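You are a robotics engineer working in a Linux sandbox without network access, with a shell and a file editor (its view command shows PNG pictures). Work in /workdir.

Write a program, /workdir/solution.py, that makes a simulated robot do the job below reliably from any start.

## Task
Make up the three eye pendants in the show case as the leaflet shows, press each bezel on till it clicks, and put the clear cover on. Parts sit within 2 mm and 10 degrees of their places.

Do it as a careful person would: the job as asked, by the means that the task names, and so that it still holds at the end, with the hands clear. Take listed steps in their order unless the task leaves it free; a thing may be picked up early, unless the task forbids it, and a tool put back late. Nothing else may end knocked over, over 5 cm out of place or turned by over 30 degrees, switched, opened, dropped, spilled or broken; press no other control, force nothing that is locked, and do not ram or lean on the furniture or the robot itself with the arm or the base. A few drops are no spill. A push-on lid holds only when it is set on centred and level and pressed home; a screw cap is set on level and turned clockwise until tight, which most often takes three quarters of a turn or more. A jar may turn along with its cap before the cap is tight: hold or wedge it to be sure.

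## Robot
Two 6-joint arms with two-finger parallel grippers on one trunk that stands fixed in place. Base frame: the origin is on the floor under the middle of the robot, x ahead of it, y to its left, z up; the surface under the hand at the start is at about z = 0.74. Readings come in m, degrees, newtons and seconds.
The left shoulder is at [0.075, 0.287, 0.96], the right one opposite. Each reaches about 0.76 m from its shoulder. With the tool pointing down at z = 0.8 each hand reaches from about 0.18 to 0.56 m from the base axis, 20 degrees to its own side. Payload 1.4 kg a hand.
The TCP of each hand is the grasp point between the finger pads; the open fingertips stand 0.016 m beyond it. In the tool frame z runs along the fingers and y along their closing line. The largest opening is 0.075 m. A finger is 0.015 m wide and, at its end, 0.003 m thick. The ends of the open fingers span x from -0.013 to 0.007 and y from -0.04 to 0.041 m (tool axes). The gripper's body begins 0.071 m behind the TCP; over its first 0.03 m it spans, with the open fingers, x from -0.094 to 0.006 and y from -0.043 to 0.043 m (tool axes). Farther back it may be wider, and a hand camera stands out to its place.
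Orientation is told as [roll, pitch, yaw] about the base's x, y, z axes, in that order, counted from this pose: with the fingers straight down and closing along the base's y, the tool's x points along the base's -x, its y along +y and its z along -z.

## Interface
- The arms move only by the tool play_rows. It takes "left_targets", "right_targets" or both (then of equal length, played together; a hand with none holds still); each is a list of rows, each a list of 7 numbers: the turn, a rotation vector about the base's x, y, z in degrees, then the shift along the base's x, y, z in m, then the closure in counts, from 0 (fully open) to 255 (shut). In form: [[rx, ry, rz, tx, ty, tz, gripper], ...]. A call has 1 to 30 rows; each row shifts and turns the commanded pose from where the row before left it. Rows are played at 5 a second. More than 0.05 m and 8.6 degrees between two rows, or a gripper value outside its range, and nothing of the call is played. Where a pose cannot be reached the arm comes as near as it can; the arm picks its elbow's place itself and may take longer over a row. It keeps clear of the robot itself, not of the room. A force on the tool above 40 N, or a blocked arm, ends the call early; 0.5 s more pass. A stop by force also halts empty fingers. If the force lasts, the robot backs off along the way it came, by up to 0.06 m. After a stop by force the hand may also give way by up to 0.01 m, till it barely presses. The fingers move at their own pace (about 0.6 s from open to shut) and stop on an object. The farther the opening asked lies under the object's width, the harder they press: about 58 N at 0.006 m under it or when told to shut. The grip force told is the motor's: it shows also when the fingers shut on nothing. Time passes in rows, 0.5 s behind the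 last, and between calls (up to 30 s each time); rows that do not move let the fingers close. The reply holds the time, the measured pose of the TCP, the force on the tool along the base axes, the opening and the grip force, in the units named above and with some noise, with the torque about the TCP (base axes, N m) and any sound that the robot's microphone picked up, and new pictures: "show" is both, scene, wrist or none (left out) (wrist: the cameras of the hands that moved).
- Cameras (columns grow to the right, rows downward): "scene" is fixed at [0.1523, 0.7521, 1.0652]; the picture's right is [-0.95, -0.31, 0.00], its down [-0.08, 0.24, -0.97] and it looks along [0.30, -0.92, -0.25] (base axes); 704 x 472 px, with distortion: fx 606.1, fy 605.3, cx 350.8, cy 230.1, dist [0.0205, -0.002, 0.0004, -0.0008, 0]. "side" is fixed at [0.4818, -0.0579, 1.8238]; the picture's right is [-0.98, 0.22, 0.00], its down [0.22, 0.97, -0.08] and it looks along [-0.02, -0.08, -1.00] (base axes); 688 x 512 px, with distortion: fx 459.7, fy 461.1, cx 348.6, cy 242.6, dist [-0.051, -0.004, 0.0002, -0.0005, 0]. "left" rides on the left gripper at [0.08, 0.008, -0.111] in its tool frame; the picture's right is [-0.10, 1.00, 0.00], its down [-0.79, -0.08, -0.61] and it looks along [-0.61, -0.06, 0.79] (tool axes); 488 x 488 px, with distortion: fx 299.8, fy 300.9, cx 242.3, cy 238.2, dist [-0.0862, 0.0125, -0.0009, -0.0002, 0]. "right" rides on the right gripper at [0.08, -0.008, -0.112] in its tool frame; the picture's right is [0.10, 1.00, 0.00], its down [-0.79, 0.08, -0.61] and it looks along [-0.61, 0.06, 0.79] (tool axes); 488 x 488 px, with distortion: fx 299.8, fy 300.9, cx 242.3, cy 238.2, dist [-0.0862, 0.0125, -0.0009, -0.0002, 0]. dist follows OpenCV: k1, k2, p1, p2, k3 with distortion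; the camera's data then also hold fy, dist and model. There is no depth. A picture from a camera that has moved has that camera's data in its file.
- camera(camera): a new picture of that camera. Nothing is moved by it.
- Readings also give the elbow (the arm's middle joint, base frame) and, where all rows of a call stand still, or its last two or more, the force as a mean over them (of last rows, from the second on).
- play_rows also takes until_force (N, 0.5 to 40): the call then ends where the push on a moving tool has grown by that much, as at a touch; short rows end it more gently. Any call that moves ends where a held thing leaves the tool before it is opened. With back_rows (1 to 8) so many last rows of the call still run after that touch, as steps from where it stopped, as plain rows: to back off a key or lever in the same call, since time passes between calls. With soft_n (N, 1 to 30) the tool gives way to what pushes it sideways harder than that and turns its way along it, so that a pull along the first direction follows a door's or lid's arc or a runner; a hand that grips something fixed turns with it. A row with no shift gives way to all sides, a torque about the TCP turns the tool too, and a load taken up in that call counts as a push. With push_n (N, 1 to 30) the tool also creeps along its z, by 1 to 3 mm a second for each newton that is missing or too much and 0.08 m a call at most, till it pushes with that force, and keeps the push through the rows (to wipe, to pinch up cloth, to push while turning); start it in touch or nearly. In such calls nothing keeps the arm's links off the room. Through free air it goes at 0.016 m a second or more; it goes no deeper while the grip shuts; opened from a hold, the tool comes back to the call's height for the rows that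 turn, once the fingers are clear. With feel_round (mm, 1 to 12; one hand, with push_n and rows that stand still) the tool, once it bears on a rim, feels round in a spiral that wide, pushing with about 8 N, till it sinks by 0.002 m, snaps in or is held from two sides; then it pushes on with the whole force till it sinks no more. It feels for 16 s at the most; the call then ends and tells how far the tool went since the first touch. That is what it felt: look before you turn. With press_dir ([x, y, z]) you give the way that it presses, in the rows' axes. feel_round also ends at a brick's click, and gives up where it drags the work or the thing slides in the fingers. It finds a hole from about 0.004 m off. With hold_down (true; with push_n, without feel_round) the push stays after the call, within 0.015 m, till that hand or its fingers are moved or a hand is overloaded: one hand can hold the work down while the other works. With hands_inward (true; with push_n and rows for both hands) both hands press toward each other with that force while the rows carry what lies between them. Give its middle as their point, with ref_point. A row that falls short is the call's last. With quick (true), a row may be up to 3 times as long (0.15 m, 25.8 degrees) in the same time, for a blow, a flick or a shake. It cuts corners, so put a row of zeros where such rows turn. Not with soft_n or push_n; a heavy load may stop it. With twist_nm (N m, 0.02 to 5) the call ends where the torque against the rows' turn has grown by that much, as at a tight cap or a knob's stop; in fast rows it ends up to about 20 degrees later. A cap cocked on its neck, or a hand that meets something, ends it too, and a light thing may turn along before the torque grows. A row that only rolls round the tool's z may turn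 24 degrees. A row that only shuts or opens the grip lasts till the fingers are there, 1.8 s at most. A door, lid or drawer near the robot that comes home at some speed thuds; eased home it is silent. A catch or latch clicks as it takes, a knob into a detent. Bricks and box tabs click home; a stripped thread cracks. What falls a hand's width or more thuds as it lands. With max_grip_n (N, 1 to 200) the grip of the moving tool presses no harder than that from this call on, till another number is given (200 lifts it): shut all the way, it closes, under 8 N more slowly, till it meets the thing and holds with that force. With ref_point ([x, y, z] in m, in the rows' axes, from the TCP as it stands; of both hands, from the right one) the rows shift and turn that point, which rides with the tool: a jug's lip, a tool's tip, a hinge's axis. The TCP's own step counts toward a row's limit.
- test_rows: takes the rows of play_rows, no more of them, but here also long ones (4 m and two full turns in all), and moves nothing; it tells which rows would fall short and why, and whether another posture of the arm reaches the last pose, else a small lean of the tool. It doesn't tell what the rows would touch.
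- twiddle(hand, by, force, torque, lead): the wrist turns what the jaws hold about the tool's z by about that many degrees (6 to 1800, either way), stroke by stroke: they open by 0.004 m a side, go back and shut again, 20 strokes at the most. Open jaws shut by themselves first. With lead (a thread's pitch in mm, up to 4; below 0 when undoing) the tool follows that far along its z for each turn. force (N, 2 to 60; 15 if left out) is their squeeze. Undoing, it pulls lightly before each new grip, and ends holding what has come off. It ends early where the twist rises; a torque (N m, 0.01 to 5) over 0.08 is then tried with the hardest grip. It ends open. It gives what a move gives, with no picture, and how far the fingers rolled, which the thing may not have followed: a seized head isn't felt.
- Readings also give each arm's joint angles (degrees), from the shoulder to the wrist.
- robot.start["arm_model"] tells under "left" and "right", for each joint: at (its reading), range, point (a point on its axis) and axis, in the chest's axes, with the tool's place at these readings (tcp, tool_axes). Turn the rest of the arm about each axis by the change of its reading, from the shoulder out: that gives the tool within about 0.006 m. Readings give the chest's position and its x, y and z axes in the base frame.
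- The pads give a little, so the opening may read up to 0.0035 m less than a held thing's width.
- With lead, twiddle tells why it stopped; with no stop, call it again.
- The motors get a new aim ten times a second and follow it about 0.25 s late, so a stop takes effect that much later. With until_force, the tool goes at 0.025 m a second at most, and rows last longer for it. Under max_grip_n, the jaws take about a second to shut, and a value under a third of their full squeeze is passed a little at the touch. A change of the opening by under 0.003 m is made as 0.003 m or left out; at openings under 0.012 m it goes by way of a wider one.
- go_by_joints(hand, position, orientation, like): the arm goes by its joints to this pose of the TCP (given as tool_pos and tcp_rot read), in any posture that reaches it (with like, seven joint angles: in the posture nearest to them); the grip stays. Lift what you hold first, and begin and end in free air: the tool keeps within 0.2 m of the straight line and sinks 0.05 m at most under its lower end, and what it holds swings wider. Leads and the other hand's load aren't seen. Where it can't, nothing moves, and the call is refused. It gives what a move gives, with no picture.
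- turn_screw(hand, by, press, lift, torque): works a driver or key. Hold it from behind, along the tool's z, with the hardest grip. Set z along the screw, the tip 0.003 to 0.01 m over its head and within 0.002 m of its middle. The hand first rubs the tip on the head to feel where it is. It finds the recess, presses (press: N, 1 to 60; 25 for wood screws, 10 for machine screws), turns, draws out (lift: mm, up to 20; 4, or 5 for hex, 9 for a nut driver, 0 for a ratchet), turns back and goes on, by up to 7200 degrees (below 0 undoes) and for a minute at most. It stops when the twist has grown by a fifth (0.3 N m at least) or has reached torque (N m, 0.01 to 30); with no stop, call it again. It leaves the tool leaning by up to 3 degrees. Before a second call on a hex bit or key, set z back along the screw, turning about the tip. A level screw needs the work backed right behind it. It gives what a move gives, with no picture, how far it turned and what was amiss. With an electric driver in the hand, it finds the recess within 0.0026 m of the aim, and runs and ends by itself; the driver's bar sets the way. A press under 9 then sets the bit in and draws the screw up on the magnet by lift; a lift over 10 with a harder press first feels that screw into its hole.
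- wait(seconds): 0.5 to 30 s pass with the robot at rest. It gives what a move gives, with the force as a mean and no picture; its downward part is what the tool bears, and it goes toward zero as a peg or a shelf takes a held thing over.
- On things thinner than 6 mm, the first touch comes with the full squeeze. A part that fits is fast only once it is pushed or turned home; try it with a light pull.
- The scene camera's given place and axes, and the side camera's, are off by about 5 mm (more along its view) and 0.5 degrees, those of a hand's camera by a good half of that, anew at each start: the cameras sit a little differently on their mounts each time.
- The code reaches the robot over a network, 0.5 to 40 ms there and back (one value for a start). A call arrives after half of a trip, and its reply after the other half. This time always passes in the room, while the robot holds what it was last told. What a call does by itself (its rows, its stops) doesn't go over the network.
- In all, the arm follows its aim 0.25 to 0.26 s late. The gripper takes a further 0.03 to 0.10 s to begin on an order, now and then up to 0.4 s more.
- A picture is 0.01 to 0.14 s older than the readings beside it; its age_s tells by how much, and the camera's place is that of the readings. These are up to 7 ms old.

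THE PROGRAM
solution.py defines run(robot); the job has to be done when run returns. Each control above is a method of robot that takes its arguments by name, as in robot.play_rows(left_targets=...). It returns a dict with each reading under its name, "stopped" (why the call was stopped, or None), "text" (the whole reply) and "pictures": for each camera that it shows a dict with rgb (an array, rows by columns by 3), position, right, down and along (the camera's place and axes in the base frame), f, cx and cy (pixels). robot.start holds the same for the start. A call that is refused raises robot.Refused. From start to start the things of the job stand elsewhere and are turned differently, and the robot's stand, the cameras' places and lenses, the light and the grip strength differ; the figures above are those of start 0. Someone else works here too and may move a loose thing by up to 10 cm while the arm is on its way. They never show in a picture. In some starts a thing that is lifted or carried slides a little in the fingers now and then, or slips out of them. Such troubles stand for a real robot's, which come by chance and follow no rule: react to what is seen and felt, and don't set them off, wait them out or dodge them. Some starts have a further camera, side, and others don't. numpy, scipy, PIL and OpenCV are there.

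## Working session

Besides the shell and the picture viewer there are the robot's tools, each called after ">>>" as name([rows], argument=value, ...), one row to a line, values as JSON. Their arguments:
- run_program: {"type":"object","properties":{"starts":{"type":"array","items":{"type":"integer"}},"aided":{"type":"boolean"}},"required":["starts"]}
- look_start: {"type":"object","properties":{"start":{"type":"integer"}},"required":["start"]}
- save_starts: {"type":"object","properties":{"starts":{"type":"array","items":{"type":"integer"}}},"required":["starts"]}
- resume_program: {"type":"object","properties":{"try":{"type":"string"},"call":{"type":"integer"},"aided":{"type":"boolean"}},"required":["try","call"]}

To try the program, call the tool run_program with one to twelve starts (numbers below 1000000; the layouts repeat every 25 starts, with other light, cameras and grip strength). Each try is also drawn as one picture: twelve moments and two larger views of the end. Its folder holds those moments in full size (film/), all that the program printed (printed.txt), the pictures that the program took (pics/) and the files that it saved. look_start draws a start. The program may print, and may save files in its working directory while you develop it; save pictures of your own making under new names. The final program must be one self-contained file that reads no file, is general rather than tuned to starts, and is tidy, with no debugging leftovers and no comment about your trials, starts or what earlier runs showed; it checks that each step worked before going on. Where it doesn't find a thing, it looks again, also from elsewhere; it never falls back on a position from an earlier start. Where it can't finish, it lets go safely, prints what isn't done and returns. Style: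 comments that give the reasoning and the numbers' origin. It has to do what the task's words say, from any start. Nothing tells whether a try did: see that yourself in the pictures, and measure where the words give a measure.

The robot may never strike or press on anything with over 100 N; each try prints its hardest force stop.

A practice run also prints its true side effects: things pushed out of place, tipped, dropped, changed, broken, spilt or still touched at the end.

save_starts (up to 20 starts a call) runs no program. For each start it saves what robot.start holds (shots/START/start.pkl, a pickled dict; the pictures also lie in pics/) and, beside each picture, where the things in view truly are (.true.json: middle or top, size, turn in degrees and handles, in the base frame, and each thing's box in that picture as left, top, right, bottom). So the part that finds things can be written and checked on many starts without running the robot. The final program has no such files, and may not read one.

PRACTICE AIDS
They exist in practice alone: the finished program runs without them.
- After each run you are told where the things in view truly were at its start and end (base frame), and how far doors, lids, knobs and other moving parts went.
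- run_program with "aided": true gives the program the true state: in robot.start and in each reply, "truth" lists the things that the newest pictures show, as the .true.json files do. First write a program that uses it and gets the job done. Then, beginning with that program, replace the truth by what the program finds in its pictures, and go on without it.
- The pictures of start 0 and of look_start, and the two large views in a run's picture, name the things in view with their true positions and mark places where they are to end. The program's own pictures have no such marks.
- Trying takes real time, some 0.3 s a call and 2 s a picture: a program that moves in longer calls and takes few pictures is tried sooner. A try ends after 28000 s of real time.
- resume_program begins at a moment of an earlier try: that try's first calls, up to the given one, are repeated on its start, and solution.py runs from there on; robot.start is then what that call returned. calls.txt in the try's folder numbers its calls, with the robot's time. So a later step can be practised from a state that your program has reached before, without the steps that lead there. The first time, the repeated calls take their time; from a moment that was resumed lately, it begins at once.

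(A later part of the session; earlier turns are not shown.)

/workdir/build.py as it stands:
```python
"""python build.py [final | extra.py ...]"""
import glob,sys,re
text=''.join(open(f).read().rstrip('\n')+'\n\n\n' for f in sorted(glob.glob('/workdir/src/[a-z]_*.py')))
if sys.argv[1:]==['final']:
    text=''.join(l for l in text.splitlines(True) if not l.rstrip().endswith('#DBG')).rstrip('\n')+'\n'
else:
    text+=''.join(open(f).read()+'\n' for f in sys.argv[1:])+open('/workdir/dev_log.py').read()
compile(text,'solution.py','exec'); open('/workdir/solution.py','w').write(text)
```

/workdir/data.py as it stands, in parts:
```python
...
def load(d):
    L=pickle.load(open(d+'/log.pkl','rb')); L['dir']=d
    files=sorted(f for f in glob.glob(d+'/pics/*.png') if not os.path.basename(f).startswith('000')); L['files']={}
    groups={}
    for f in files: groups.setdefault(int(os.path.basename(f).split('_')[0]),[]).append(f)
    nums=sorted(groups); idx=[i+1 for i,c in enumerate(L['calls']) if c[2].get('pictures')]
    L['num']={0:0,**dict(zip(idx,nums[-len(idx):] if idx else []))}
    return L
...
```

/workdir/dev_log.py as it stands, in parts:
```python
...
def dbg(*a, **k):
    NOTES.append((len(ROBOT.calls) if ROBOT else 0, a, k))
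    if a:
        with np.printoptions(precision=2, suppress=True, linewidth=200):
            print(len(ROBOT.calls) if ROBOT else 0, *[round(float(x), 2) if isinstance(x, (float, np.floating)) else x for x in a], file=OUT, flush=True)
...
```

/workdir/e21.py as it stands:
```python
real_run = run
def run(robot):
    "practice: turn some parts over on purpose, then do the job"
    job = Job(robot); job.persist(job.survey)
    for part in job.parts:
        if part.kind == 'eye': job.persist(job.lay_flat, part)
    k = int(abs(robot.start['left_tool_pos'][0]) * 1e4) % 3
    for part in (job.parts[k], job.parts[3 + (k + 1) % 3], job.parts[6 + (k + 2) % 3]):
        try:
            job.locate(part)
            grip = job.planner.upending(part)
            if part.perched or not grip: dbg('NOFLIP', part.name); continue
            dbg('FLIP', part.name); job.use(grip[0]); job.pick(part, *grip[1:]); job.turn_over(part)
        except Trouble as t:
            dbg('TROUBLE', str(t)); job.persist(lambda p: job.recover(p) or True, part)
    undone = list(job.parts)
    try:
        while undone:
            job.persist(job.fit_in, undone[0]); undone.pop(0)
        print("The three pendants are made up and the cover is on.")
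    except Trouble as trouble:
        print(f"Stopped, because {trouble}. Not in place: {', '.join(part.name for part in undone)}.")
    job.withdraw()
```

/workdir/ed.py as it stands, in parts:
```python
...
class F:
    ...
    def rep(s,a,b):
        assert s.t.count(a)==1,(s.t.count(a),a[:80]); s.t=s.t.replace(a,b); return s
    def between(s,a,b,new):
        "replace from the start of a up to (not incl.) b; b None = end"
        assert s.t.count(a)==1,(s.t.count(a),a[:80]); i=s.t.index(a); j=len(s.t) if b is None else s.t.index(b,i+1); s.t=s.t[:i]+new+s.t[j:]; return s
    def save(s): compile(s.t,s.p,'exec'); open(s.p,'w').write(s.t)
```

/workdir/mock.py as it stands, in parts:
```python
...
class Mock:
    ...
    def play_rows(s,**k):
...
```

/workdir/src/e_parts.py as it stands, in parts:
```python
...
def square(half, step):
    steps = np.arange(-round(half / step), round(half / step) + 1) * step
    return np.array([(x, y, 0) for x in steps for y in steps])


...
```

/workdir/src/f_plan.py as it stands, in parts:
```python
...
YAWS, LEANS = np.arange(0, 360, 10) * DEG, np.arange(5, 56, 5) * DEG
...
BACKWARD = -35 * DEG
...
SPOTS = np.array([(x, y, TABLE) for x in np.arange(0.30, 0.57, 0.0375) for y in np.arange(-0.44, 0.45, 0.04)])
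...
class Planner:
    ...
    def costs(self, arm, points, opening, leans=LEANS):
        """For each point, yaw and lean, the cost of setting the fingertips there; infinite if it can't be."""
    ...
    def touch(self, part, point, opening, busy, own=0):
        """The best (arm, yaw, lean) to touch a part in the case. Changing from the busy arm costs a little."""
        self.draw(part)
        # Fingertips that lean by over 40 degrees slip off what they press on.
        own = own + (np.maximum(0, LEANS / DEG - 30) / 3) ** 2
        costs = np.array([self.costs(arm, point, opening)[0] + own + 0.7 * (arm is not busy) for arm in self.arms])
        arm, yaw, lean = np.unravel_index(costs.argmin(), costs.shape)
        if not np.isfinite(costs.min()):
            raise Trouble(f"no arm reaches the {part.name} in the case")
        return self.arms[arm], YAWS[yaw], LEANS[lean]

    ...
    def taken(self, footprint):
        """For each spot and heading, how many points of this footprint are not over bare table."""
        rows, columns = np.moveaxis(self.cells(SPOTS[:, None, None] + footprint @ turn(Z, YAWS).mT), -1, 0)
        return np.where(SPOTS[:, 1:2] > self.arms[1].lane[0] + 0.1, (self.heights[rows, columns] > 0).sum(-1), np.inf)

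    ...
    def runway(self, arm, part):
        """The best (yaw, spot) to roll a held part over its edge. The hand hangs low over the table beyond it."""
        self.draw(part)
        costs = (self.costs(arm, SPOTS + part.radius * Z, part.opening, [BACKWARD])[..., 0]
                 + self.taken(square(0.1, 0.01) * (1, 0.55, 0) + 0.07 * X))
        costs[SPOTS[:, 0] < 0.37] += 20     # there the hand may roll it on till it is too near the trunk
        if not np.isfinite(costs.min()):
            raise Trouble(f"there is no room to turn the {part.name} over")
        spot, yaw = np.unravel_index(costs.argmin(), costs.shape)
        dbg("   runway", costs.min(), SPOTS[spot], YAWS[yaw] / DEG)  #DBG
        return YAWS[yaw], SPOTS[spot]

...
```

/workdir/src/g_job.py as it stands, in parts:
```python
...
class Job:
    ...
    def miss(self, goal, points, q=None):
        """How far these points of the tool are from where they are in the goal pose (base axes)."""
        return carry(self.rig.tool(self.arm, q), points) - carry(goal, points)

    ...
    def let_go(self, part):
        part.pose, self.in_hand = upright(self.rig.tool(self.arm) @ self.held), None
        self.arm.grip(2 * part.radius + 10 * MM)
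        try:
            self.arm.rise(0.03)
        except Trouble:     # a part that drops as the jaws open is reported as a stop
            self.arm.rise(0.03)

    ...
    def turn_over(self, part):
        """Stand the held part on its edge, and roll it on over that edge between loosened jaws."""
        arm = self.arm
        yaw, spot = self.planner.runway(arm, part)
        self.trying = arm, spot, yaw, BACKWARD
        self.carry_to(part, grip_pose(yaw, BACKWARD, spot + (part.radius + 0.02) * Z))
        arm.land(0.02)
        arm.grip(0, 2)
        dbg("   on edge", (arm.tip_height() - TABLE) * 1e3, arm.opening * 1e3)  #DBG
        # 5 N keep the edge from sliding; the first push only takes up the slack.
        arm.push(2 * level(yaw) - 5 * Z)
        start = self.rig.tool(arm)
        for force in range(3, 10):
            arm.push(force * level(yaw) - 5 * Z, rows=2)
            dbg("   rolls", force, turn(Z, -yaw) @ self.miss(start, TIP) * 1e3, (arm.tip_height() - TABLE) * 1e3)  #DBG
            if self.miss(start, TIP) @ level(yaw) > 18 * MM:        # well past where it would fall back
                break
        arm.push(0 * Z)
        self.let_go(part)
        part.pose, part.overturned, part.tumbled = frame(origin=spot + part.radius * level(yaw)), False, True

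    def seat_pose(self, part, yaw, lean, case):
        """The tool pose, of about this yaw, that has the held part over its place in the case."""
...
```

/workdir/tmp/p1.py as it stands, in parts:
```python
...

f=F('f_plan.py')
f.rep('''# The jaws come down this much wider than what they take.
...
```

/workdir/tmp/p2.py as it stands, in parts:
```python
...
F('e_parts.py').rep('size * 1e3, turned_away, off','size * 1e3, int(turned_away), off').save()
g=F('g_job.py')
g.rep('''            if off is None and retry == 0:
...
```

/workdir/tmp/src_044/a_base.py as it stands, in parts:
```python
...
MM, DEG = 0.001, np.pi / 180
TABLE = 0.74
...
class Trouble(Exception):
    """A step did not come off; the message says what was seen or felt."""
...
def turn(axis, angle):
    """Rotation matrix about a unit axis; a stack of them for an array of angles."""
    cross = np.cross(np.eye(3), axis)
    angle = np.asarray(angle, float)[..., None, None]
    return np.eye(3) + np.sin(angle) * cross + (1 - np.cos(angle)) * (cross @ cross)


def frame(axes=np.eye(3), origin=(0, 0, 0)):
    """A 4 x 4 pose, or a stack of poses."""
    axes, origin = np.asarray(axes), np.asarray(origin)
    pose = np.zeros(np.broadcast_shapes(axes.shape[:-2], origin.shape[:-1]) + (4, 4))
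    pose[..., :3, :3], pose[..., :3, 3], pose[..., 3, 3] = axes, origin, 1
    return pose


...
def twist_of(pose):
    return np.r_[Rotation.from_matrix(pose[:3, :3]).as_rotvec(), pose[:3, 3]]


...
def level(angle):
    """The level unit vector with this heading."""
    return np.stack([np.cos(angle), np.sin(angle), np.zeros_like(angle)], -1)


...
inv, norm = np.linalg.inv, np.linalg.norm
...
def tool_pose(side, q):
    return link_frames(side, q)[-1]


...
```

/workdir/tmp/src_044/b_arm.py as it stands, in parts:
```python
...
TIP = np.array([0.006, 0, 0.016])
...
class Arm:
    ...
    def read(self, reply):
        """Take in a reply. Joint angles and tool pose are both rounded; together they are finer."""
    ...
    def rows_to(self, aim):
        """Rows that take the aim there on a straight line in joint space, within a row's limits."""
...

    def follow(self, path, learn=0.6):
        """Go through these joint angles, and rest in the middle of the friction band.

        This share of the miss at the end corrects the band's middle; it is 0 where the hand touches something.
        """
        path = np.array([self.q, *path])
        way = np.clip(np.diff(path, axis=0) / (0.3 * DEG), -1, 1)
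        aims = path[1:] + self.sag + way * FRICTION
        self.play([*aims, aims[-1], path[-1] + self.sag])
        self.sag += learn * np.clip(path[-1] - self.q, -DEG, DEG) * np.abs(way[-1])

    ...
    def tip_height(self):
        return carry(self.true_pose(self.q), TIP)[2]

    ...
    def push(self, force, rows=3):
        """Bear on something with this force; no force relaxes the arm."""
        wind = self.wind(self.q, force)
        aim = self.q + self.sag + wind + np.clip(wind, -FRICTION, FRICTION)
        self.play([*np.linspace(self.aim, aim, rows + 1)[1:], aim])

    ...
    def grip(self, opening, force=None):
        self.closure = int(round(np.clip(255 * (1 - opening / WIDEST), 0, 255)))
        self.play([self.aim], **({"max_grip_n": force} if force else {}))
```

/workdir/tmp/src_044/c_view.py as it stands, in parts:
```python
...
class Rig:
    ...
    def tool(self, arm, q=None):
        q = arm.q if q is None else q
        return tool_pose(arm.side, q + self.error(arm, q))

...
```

```bash
cd /workdir && sed -n '1,/    def play/p' src/b_arm.py; python - <<'E'
import pickle,glob,numpy as np
np.set_printoptions(precision=4,suppress=True,linewidth=200)
L=pickle.load(open('runs/052_start256/log.pkl','rb'))
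for n in (512,513,514):
    name,k,r=L['calls'][n-1]; print(n,np.array(k['right_targets']).sum(0),len(k['right_targets']),r['stopped'],np.array(r['right_tool_pos']),r['right_tcp_rot']); 
    if n==513: print(r['text'][:700]); print([x for x in r if not x.startswith(('left','right'))])
seen={}
for d in sorted(glob.glob('runs/0[2-5]*_start*/log.pkl')):
    if int(d[5:8])<28: continue
    L=pickle.load(open(d,'rb'))
    for n,(name,k,r) in enumerate(L['calls'],1):
        if 'out of reach' in r.get('text',''): print(d[5:17],n,r['stopped'],[l for l in r['text'].split('\n') if 'reach' in l][0][:170])
E
```

```text
# ---------------------------------------------------------------- moving an arm

# A joint comes to rest short of its aim by about this much, whichever way it went.
FRICTION = np.array([0.35, 0.9, 0.45, 0.4, 0.42, 0.45]) * DEG
# Torque for a radian between aim and joint, from pressing the fingertips on the table.
STIFFNESS = np.array([80, 76, 80, 19, 15, 12.])
WIDEST = 0.075
# The fingertips' corner on the camera's side (tool frame): their lowest point when they lean out.
TIP = np.array([0.006, 0, 0.016])


def hand_outline(opening):
    """Points on the outside of the fingers, the gripper's body and the camera (tool frame)."""
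    points = []
    for up in np.array([0, 4, 9, 16, 25, 36, 50, 67]) * MM:
        # A finger is a wedge: 10 mm by 3 mm at its end, and wider on the side away from the camera.
        for x in np.linspace(TIP[0], -0.004 - 0.95 * up - 6 * up**2, 3 + int(up / 0.012)):
            for y in (opening / 2, opening / 2 + 0.003 + 0.3 * up):
                points += [(x, y, TIP[2] - up), (x, -y, TIP[2] - up)]
    for x, z in ((0.097, -0.098), (0.111, -0.116), (0.063, -0.124)):
        points += [(x, y, z) for y in (-0.03, -0.01, 0.01, 0.03)]
    return np.array(points)


def span(poses):
    """The least and the greatest y of the wrist, the gripper's body and the camera, each taken as a ball."""
    middles, radii = np.array([-LINKS[5], (-0.044, 0, -0.1), (0.095, 0, -0.112)]), [0.07, 0.066, 0.035]
    across = poses[..., 1, :3] @ middles.T + poses[..., 1, 3:]
    return (across - radii).min(-1), (across + radii).max(-1)


class Arm:
    """One arm, steered joint by joint.

    Friction holds each joint anywhere within a band round its aim. So the aims are kept as joint
    angles, each is set beyond its goal by the friction, and the rows are worked out from them.
    """

    def __init__(self, robot, name):
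        self.robot, self.name = robot, name
        self.side = 1 if name == "left" else -1
        self.closure = 0
        self.read(robot.start)
        self.aim = self.q.copy()
        self.sag = np.zeros(6)      # middle of the friction band, learnt from each move's end
        # The hand's range of y. It ends 3 cm short of the other, parked hand, and on the right at a wall,
        # which is taken to be close by till pictures tell more.
        self.lane = [-0.22, np.inf] if self.side > 0 else [-0.39, 0.22]
        self.snaps = 0              # how many the microphone has heard
        self.true_pose = lambda q: tool_pose(self.side, q)      # the Rig puts a better one here

    def read(self, reply):
        """Take in a reply. Joint angles and tool pose are both rounded; together they are finer."""
        def told(what):
            return np.array(reply[f"{self.name}_{what}"], float)

        mirror = np.where([1, 0, 0, 0, 1, 1], -self.side, 1)
        q = (np.delete(told("joint angles"), 2) - [0, 0, 0, 0, 90, 0]) * DEG * mirror
        axes = Rotation.from_euler("xyz", told("tcp_rot"), degrees=True).as_matrix() @ turn(Y, np.pi)
        own = tool_pose(self.side, q)
        miss = np.r_[twist_of(frame(axes) @ inv(own))[:3], told("tool_pos") - own[:3, 3]]
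        weight = 1 / np.repeat([0.06 * DEG, 0.1 * MM, 0.035 * DEG], [3, 3, 6])
        system = np.vstack([jacobian(self.side, q), np.eye(6)]) * weight[:, None]
        self.q = q + np.linalg.lstsq(system, np.r_[miss, np.zeros(6)] * weight, rcond=None)[0]
        self.opening = float(told("gripper_width"))
        self.force, self.squeeze = told("wrist_force"), float(told("grasp_force"))  #DBG

    def rows_to(self, aim):
        """Rows that take the aim there on a straight line in joint space, within a row's limits."""
        for count in range(1, 200):
            poses = [tool_pose(self.side, q) for q in np.linspace(self.aim, aim, count + 1)]
            rows = np.array([[*twist_of(b @ inv(a))[:3] / DEG, *(b - a)[:3, 3], self.closure]
                             for a, b in zip(poses, poses[1:])])
            if norm(rows[:, :3], axis=1).max() < 8 and norm(rows[:, 3:6], axis=1).max() < 0.04:
                break
        self.aim = np.array(aim)
        return rows.tolist()

    def play(self, aims, **options):
512 [  0.6165  -0.0548  -0.3499  -0.0055   0.002   -0.0007 765.    ] 3 None [0.348  0.0529 0.7547] [6.4, 37.1, 162.3]
513 [  0.3964   0.3335   0.4234  -0.0081   0.0038  -0.0008 765.    ] 3 None [0.3478 0.0531 0.7547] [6.3, 37.1, 162.3]
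time: 783.4
left_tool_pos: [0.3157, 0.3452, 1.0006]
left_tcp_rot: [0.0, -0.3, 9.7]
left_wrist_force: [0.4, -0.1, 0.5]
left_moment: [0.02, 0.01, 0.02]
left_gripper_width: 0.075
left_grasp_force: 0.1
left_joint angles: [-9.9, 6.7, 0.0, 92.7, 80.2, 90.0, -0.2]
left_elbow: [0.1103, 0.3089, 1.222]
right_tool_pos: [0.3478, 0.0531, 0.7547]
right_tcp_rot: [6.3, 37.1, 162.3]
right_wrist_force: [7.0, -3.0, 13.8]
right_moment: [0.45, 0.69, -0.1]
right_gripper_width: 0.0292
right_grasp_force: 11.6
right_joint angles: [68.2, 60.8, 0.0, 80.8, 43.2, 127.3, -90.4]
right_elbow: [0.153, -0.0668, 1.0889]
right hand out of reach, approached as far as the arm can: row 2 (row 2: the arm would meet the robot's bod
['stopped', 'text', 'time', 'chest position', 'chest axes', 'truth', 'pictures']
514 [   0.2941    0.2053   -0.054     0.0002    0.0011   -0.0018 1020.    ] 4 None [0.3476 0.0533 0.7546] [6.3, 37.1, 162.3]
049_start251 142 None right hand out of reach, approached as far as the arm can: row 3 (row 3: the arm would meet the robot's body; short by 0.013 m and 0.0 degrees)
049_start251 143 None right hand out of reach, approached as far as the arm can: row 1 (row 1: the arm would meet the robot's body; short by 0.01 m and 1.0 degrees)
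049_start251 145 None right hand out of reach, approached as far as the arm can: row 1 (row 1: the arm would meet the robot's body; short by 0.01 m and 1.0 degrees)
051_start262 365 None right hand out of reach, approached as far as the arm can: row 2 (row 2: the arm would meet the robot's body; short by 0.007 m and 1.0 degrees)
052_start256 513 None right hand out of reach, approached as far as the arm can: row 2 (row 2: the arm would meet the robot's body; short by 0.004 m and 0.0 degrees)
```

```bash
cd /workdir && grep -l "out of reach" runs/044_start*/printed.txt; cat > t104.py <<'E'
import pickle,sys,numpy as np
from scipy.spatial.transform import Rotation as Ro
np.set_printoptions(precision=1,suppress=True,linewidth=200)
L=pickle.load(open('runs/%s/log.pkl'%sys.argv[1],'rb')); a,b=int(sys.argv[2]),int(sys.argv[3]); s='right'
def meas(r): return np.array(r[s+'_tool_pos']),Ro.from_euler('xyz',r[s+'_tcp_rot'],degrees=True)
p,R=meas(L['start'])
for n,(name,k,r) in enumerate(L['calls'],1):
    for row in k.get(s+'_targets',[]): p=p+row[3:6]; R=Ro.from_rotvec(row[:3],degrees=True)*R
    if s+'_targets' in k:
        mp,mR=meas(r)
        if a<=n<=b: print(n,(p-mp)*1e3,(R*mR.inv()).as_rotvec(degrees=True),'REACH' if 'out of reach' in r['text'] else '',r['stopped'] or '')
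        if r['stopped']: p,R=mp,mR
E
python t104.py 052_start256 498 532 | cut -c1-90; echo; python t104.py 051_start262 360 385 | cut -c1-90; python - <<'E'
import pickle
L=pickle.load(open('/workdir/runs/052_start256/log.pkl','rb')); print(L['calls'][512][2]['text'][620:1200])
E
```

```text
runs/044_start259/printed.txt
498 [ 0.3  1.1 -0.5] [0.5 0.  0.1]  
500 [1.6 1.8 1.7] [-0.  -0.1 -0.2]  
501 [ 0.8 -0.3 -5.1] [-0.5  0.3 -0.2]  
502 [ -0.9  -2.8 -10.6] [-1.2  0.7 -0.2]  
503 [ -0.9  -2.7 -10.7] [-1.   0.8 -0.2]  
504 [-25.  -11.5 -46.2] [-1.5  8.9 -0.3]  
505 [-29.4 -10.9 -49.2] [-1.5  9.3  0.2]  
506 [-32.6  -9.3 -50.3] [-1.8  9.   0.9]  
507 [-35.6  -7.7 -51.4] [-1.9  9.7  1.2]  
508 [-38.5  -6.8 -52.4] [-1.7  9.9  1.4]  
509 [-41.1  -5.3 -53.5] [-2.  10.6  1.8]  
510 [-42.4  -4.7 -54. ] [-2.  11.1  2.2]  
511 [-44.4  -3.8 -54.7] [-1.9 11.5  2.5]  
512 [-44.2  -3.9 -55.3] [-1.4 11.4  2.1]  
513 [-52.1  -0.3 -56. ] [-1.1 11.7  2.5] REACH 
514 [-51.7   0.6 -57.7] [-0.8 11.9  2.4]  
515 [ -3.8   6.6 -26. ] [ 1.7 -1.1 -0.1]  
516 [ -0.8  10.6 -42.6] [ 2.6 -1.3 -0.3]  
517 [  2.7   5.9 -44.8] [ 2.  -1.7 -0.8]  
518 [  2.2   5.1 -46.1] [ 1.9 -1.7 -0.3]  
519 [  1.8   4.5 -47.3] [ 1.8 -1.7 -0.1]  
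520 [  1.2   3.9 -48.5] [ 1.6 -1.7 -0.2]  
521 [  0.6   3.3 -49.7] [ 1.7 -1.5 -0.1]  
522 [  0.1   2.7 -50.9] [ 1.5 -1.4  0. ]  
523 [-0.2  5.2  4.5] [ 1.6 -1.9  0.2]  
524 [-4.9  1.8  3.8] [ 0.8 -1.1  0.2]  
525 [-4.6  3.1  4.1] [ 0.9 -1.1  0.2]  
526 [-8.3  1.6 -5.7] [-0.4 -0.4  0.4]  
527 [-4.6  2.5 -1.6] [ 0.  -0.4  0.4]  
532 [-4.9  2.6 -1.8] [ 0.  -0.4  0.4]  

360 [ -0.5  -4.6 -10.1] [-1.4  0.2  0.2]  
361 [ -1.3  -6.  -14.1] [-1.7  0.6  0.2]  
362 [ -2.2  -5.6 -13.8] [-1.4  1.2  0.2]  
363 [-15.8 -11.5 -32.8] [-2.4  5.   0.5]  
364 [-11.6  -7.5 -25.8] [-1.5  4.2  0.5]  
365 [-25.2  -5.4 -35.3] [-2.2  6.   1.9] REACH 
366 [-25.   -5.7 -35.5] [-2.   5.8  1.9]  
367 [-6.8  0.1 -8.6] [ 0.5 -0.2  0.4]  stopped in row 27 (right hand): the held thing left
368 [ 0.7 -0.1 -0.6] [ 0.2 -0.2 -0.1]  
369 [ 3.2 -1.6 -0.8] [-0.2 -0.7 -0.2]  
370 [ 1.  -0.6  2.8] [ 0.2 -0.2 -0.1]  
371 [ 1.  -0.7  2.6] [ 0.2 -0.2 -0.2]  
372 [1.6 0.8 3.7] [ 0.4 -0.4 -0.1]  
374 [-0.3  0.   0.8] [0.2 0.1 0.2]  
376 [-0.2  1.4  0.6] [ 0.3 -0.3 -0.1]  
378 [0.2 1.1 0.8] [ 0.3 -0.3 -0.2]  
379 [-0.4  0.6 -1.1] [-0.   0.3  0.1]  
381 [-0.2  0.6 -1.9] [-0.1  0.  -0.1]  
382 [ 0.3 -1.5 -1.6] [0.  0.2 0.1]  
384 [1.4 1.  1.9] [ 0.6 -0.2  0. ]  
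385 [-1.1 -2.4 -5.8] [-0.6  0.4  0. ]  
proached as far as the arm can: row 2 (row 2: the arm would meet the robot's body; short by 0.004 m and 0.0 degrees)
right joints allow a turn about the tool's z of: [220.0, 0.0]
chest position: [-0.0001, -0.0001, 0.96]
chest axes: [[1.0, 0.0, 0.0], [0.0, 1.0, 0.0001], [0.0, -0.0001, 1.0]]
```

```bash
cd /workdir && grep -n "rows_to\|self.aim\b\|\.play(" src/*.py && cat > tmp/edit.py <<'E'
import sys; sys.path.insert(0,'/workdir')
from ed import F
f=F('b_arm.py')
f.between('''    def rows_to(self, aim):''','''    def follow(self''','''    def steps(self, start, end):
        """(row, aim after it) along a straight line in joint space, within a row's limits."""
        for count in range(1, 200):
            aims = np.linspace(start, end, count + 1)
            poses = [tool_pose(self.side, q) for q in aims]
            rows = np.array([[*twist_of(b @ inv(a))[:3] / DEG, *(b - a)[:3, 3], self.closure]
                             for a, b in zip(poses, poses[1:])])
            if norm(rows[:, :3], axis=1).max() < 8 and norm(rows[:, 3:6], axis=1).max() < 0.04:
                break
        return zip(rows.tolist(), aims[1:])

    def play(self, aims, **options):
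        steps = [step for start, end in zip([self.aim, *aims], aims) for step in self.steps(start, end)]
        for first in range(0, len(steps), 30):
            rows, ends = zip(*steps[first:first + 30])
            reply = self.robot.play_rows(**{f"{self.name}_targets": list(rows)}, **options)
            self.read(reply)
            self.snaps += any(word in str(reply.get("heard")) for word in ("snap", "click"))
            # A stop makes the measured pose the commanded one, but rows that only fall short count in full.
            self.aim = self.q.copy() if reply["stopped"] else ends[-1]
            if reply["stopped"] or "out of reach" in reply["text"]:
                raise Trouble(f"the {self.name} arm was stopped: {reply['stopped'] or 'out of reach'}")

''')
f.save()
f=F('g_job.py')
f.between('''        arm.grip(0, 2)
        dbg("   on edge"''','''        arm.push(0 * Z)
        self.let_go(part)
        part.pose, part.overturned''','''        # Between jaws that squeeze with 5 N it turns but doesn't slide; 5 N downward keep its edge in place.
        arm.grip(0, 5)
        start = self.rig.tool(arm)
        dbg("   on edge", (arm.tip_height() - TABLE) * 1e3, arm.opening * 1e3)  #DBG
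        for force in range(2, 12):
            arm.push(force * level(yaw) - 5 * Z, rows=2)
            dbg("   rolls", force, turn(Z, -yaw) @ self.miss(start, TIP) * 1e3, (arm.tip_height() - TABLE) * 1e3)  #DBG
            if self.miss(start, TIP) @ level(yaw) > 20 * MM:        # well past where it would fall back
                break
''')
f.rep('''        part.pose, part.overturned, part.tumbled = frame(origin=spot + part.radius * level(yaw)), False, True
''','''        part.pose, part.overturned, part.tumbled = frame(origin=spot + part.radius * level(yaw)), False, True
        self.planner.failures.append(self.trying)       # if it has to be done again, then in another way
''')
f.save()
f=F('f_plan.py')
f.between('''        costs = (self.costs(arm, SPOTS + part.radius * Z, part.opening, [BACKWARD])''','''        if not np.isfinite(costs.min()):
            raise Trouble(f"there is no room to turn''','''        costs = (self.costs(arm, SPOTS + part.radius * Z, part.opening, [BACKWARD])[..., 0]
                 + self.taken(square(0.1, 0.01) * (1.15, 0.7, 0) + 0.085 * X))
        # The hand rolls it on by some 3 cm, and must not come up against the trunk then.
        costs[(SPOTS[:, 0] < 0.37)[:, None] | (np.cos(YAWS) < -0.4)] += 20
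''')
f.save()
E
python tmp/edit.py && python build.py e21.py; grep -n "\.aim = \|def grip" -A0 src/*.py; sed -n '/    def grip/,/^$/p' src/b_arm.py
```

```text
src/b_arm.py:44:        self.aim = self.q.copy()
src/b_arm.py:68:    def rows_to(self, aim):
src/b_arm.py:71:            poses = [tool_pose(self.side, q) for q in np.linspace(self.aim, aim, count + 1)]
src/b_arm.py:76:        self.aim = np.array(aim)
src/b_arm.py:80:        rows = [row for aim in aims for row in self.rows_to(aim)]
src/b_arm.py:86:                self.aim = self.q.copy()        # the rest of the rows is lost
src/b_arm.py:97:        self.play([*aims, aims[-1], path[-1] + self.sag])
src/b_arm.py:159:        aim = self.aim.copy()
src/b_arm.py:161:        self.play([*np.linspace(self.aim, aim, 4)[1:], aim])
src/b_arm.py:184:        self.play([*np.linspace(self.aim, aim, rows + 1)[1:], aim])
src/b_arm.py:194:        self.play([self.aim], **({"max_grip_n": force} if force else {}))
src/d_case.py:75:             + rig.play(view.arm, view.q, fit.pose))
src/d_case.py:87:    doubt = (slope @ rig.doubt @ slope.T + rig.play(view.arm, view.q, rig.case)
src/g_job.py:246:            gap = self.aim(grip_pose(yaw, lean, part.grip_point), 2 * MM, gap=14 * MM)
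src/g_job.py:330:        self.arm.land(self.aim(goal, 5 * MM, gap=14 * MM))
src/g_job.py:416:            gap = self.aim(goal, 0.7 * LEEWAY[part.kind], points, (14 if part.kind == "bezel" else 9) * MM)
src/g_job.py:449:        arm.sink(self.aim(goal, 1.3 * MM, gap=12 * MM) + 4 * MM)
src/g_job.py:506:        arm.land(self.aim(goal, 3 * MM, gap=16 * MM))
src/b_arm.py:44:        self.aim = self.q.copy()
--
src/b_arm.py:87:            self.aim = self.q.copy() if reply["stopped"] else ends[-1]
--
src/b_arm.py:194:    def grip(self, opening, force=None):
--
src/e_parts.py:58:    def grip_point(self):
--
src/f_plan.py:10:def grip_pose(yaw, lean, point):
--
src/f_plan.py:159:    def grip_costs(self, part, facing):
    def grip(self, opening, force=None):
        self.closure = int(round(np.clip(255 * (1 - opening / WIDEST), 0, 255)))
        self.play([self.aim], **({"max_grip_n": force} if force else {}))
```

```bash
cd /workdir && python build.py final && python -W ignore lint.py; awk 'length>120' solution.py | head; rm -rf tmp/src_053; cp -r src tmp/src_053; cp solution.py tmp/final_053.py; wc -l solution.py
```

```text
2203 lines; long: [2075] dbg: []
unused arg floor_shift part
unused def run
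undefined []
                tell_side([self.look_at(part.grip_point, swing=swing * DEG, lean=25 * DEG) for swing in (40, -40)], part)
2203 solution.py
```

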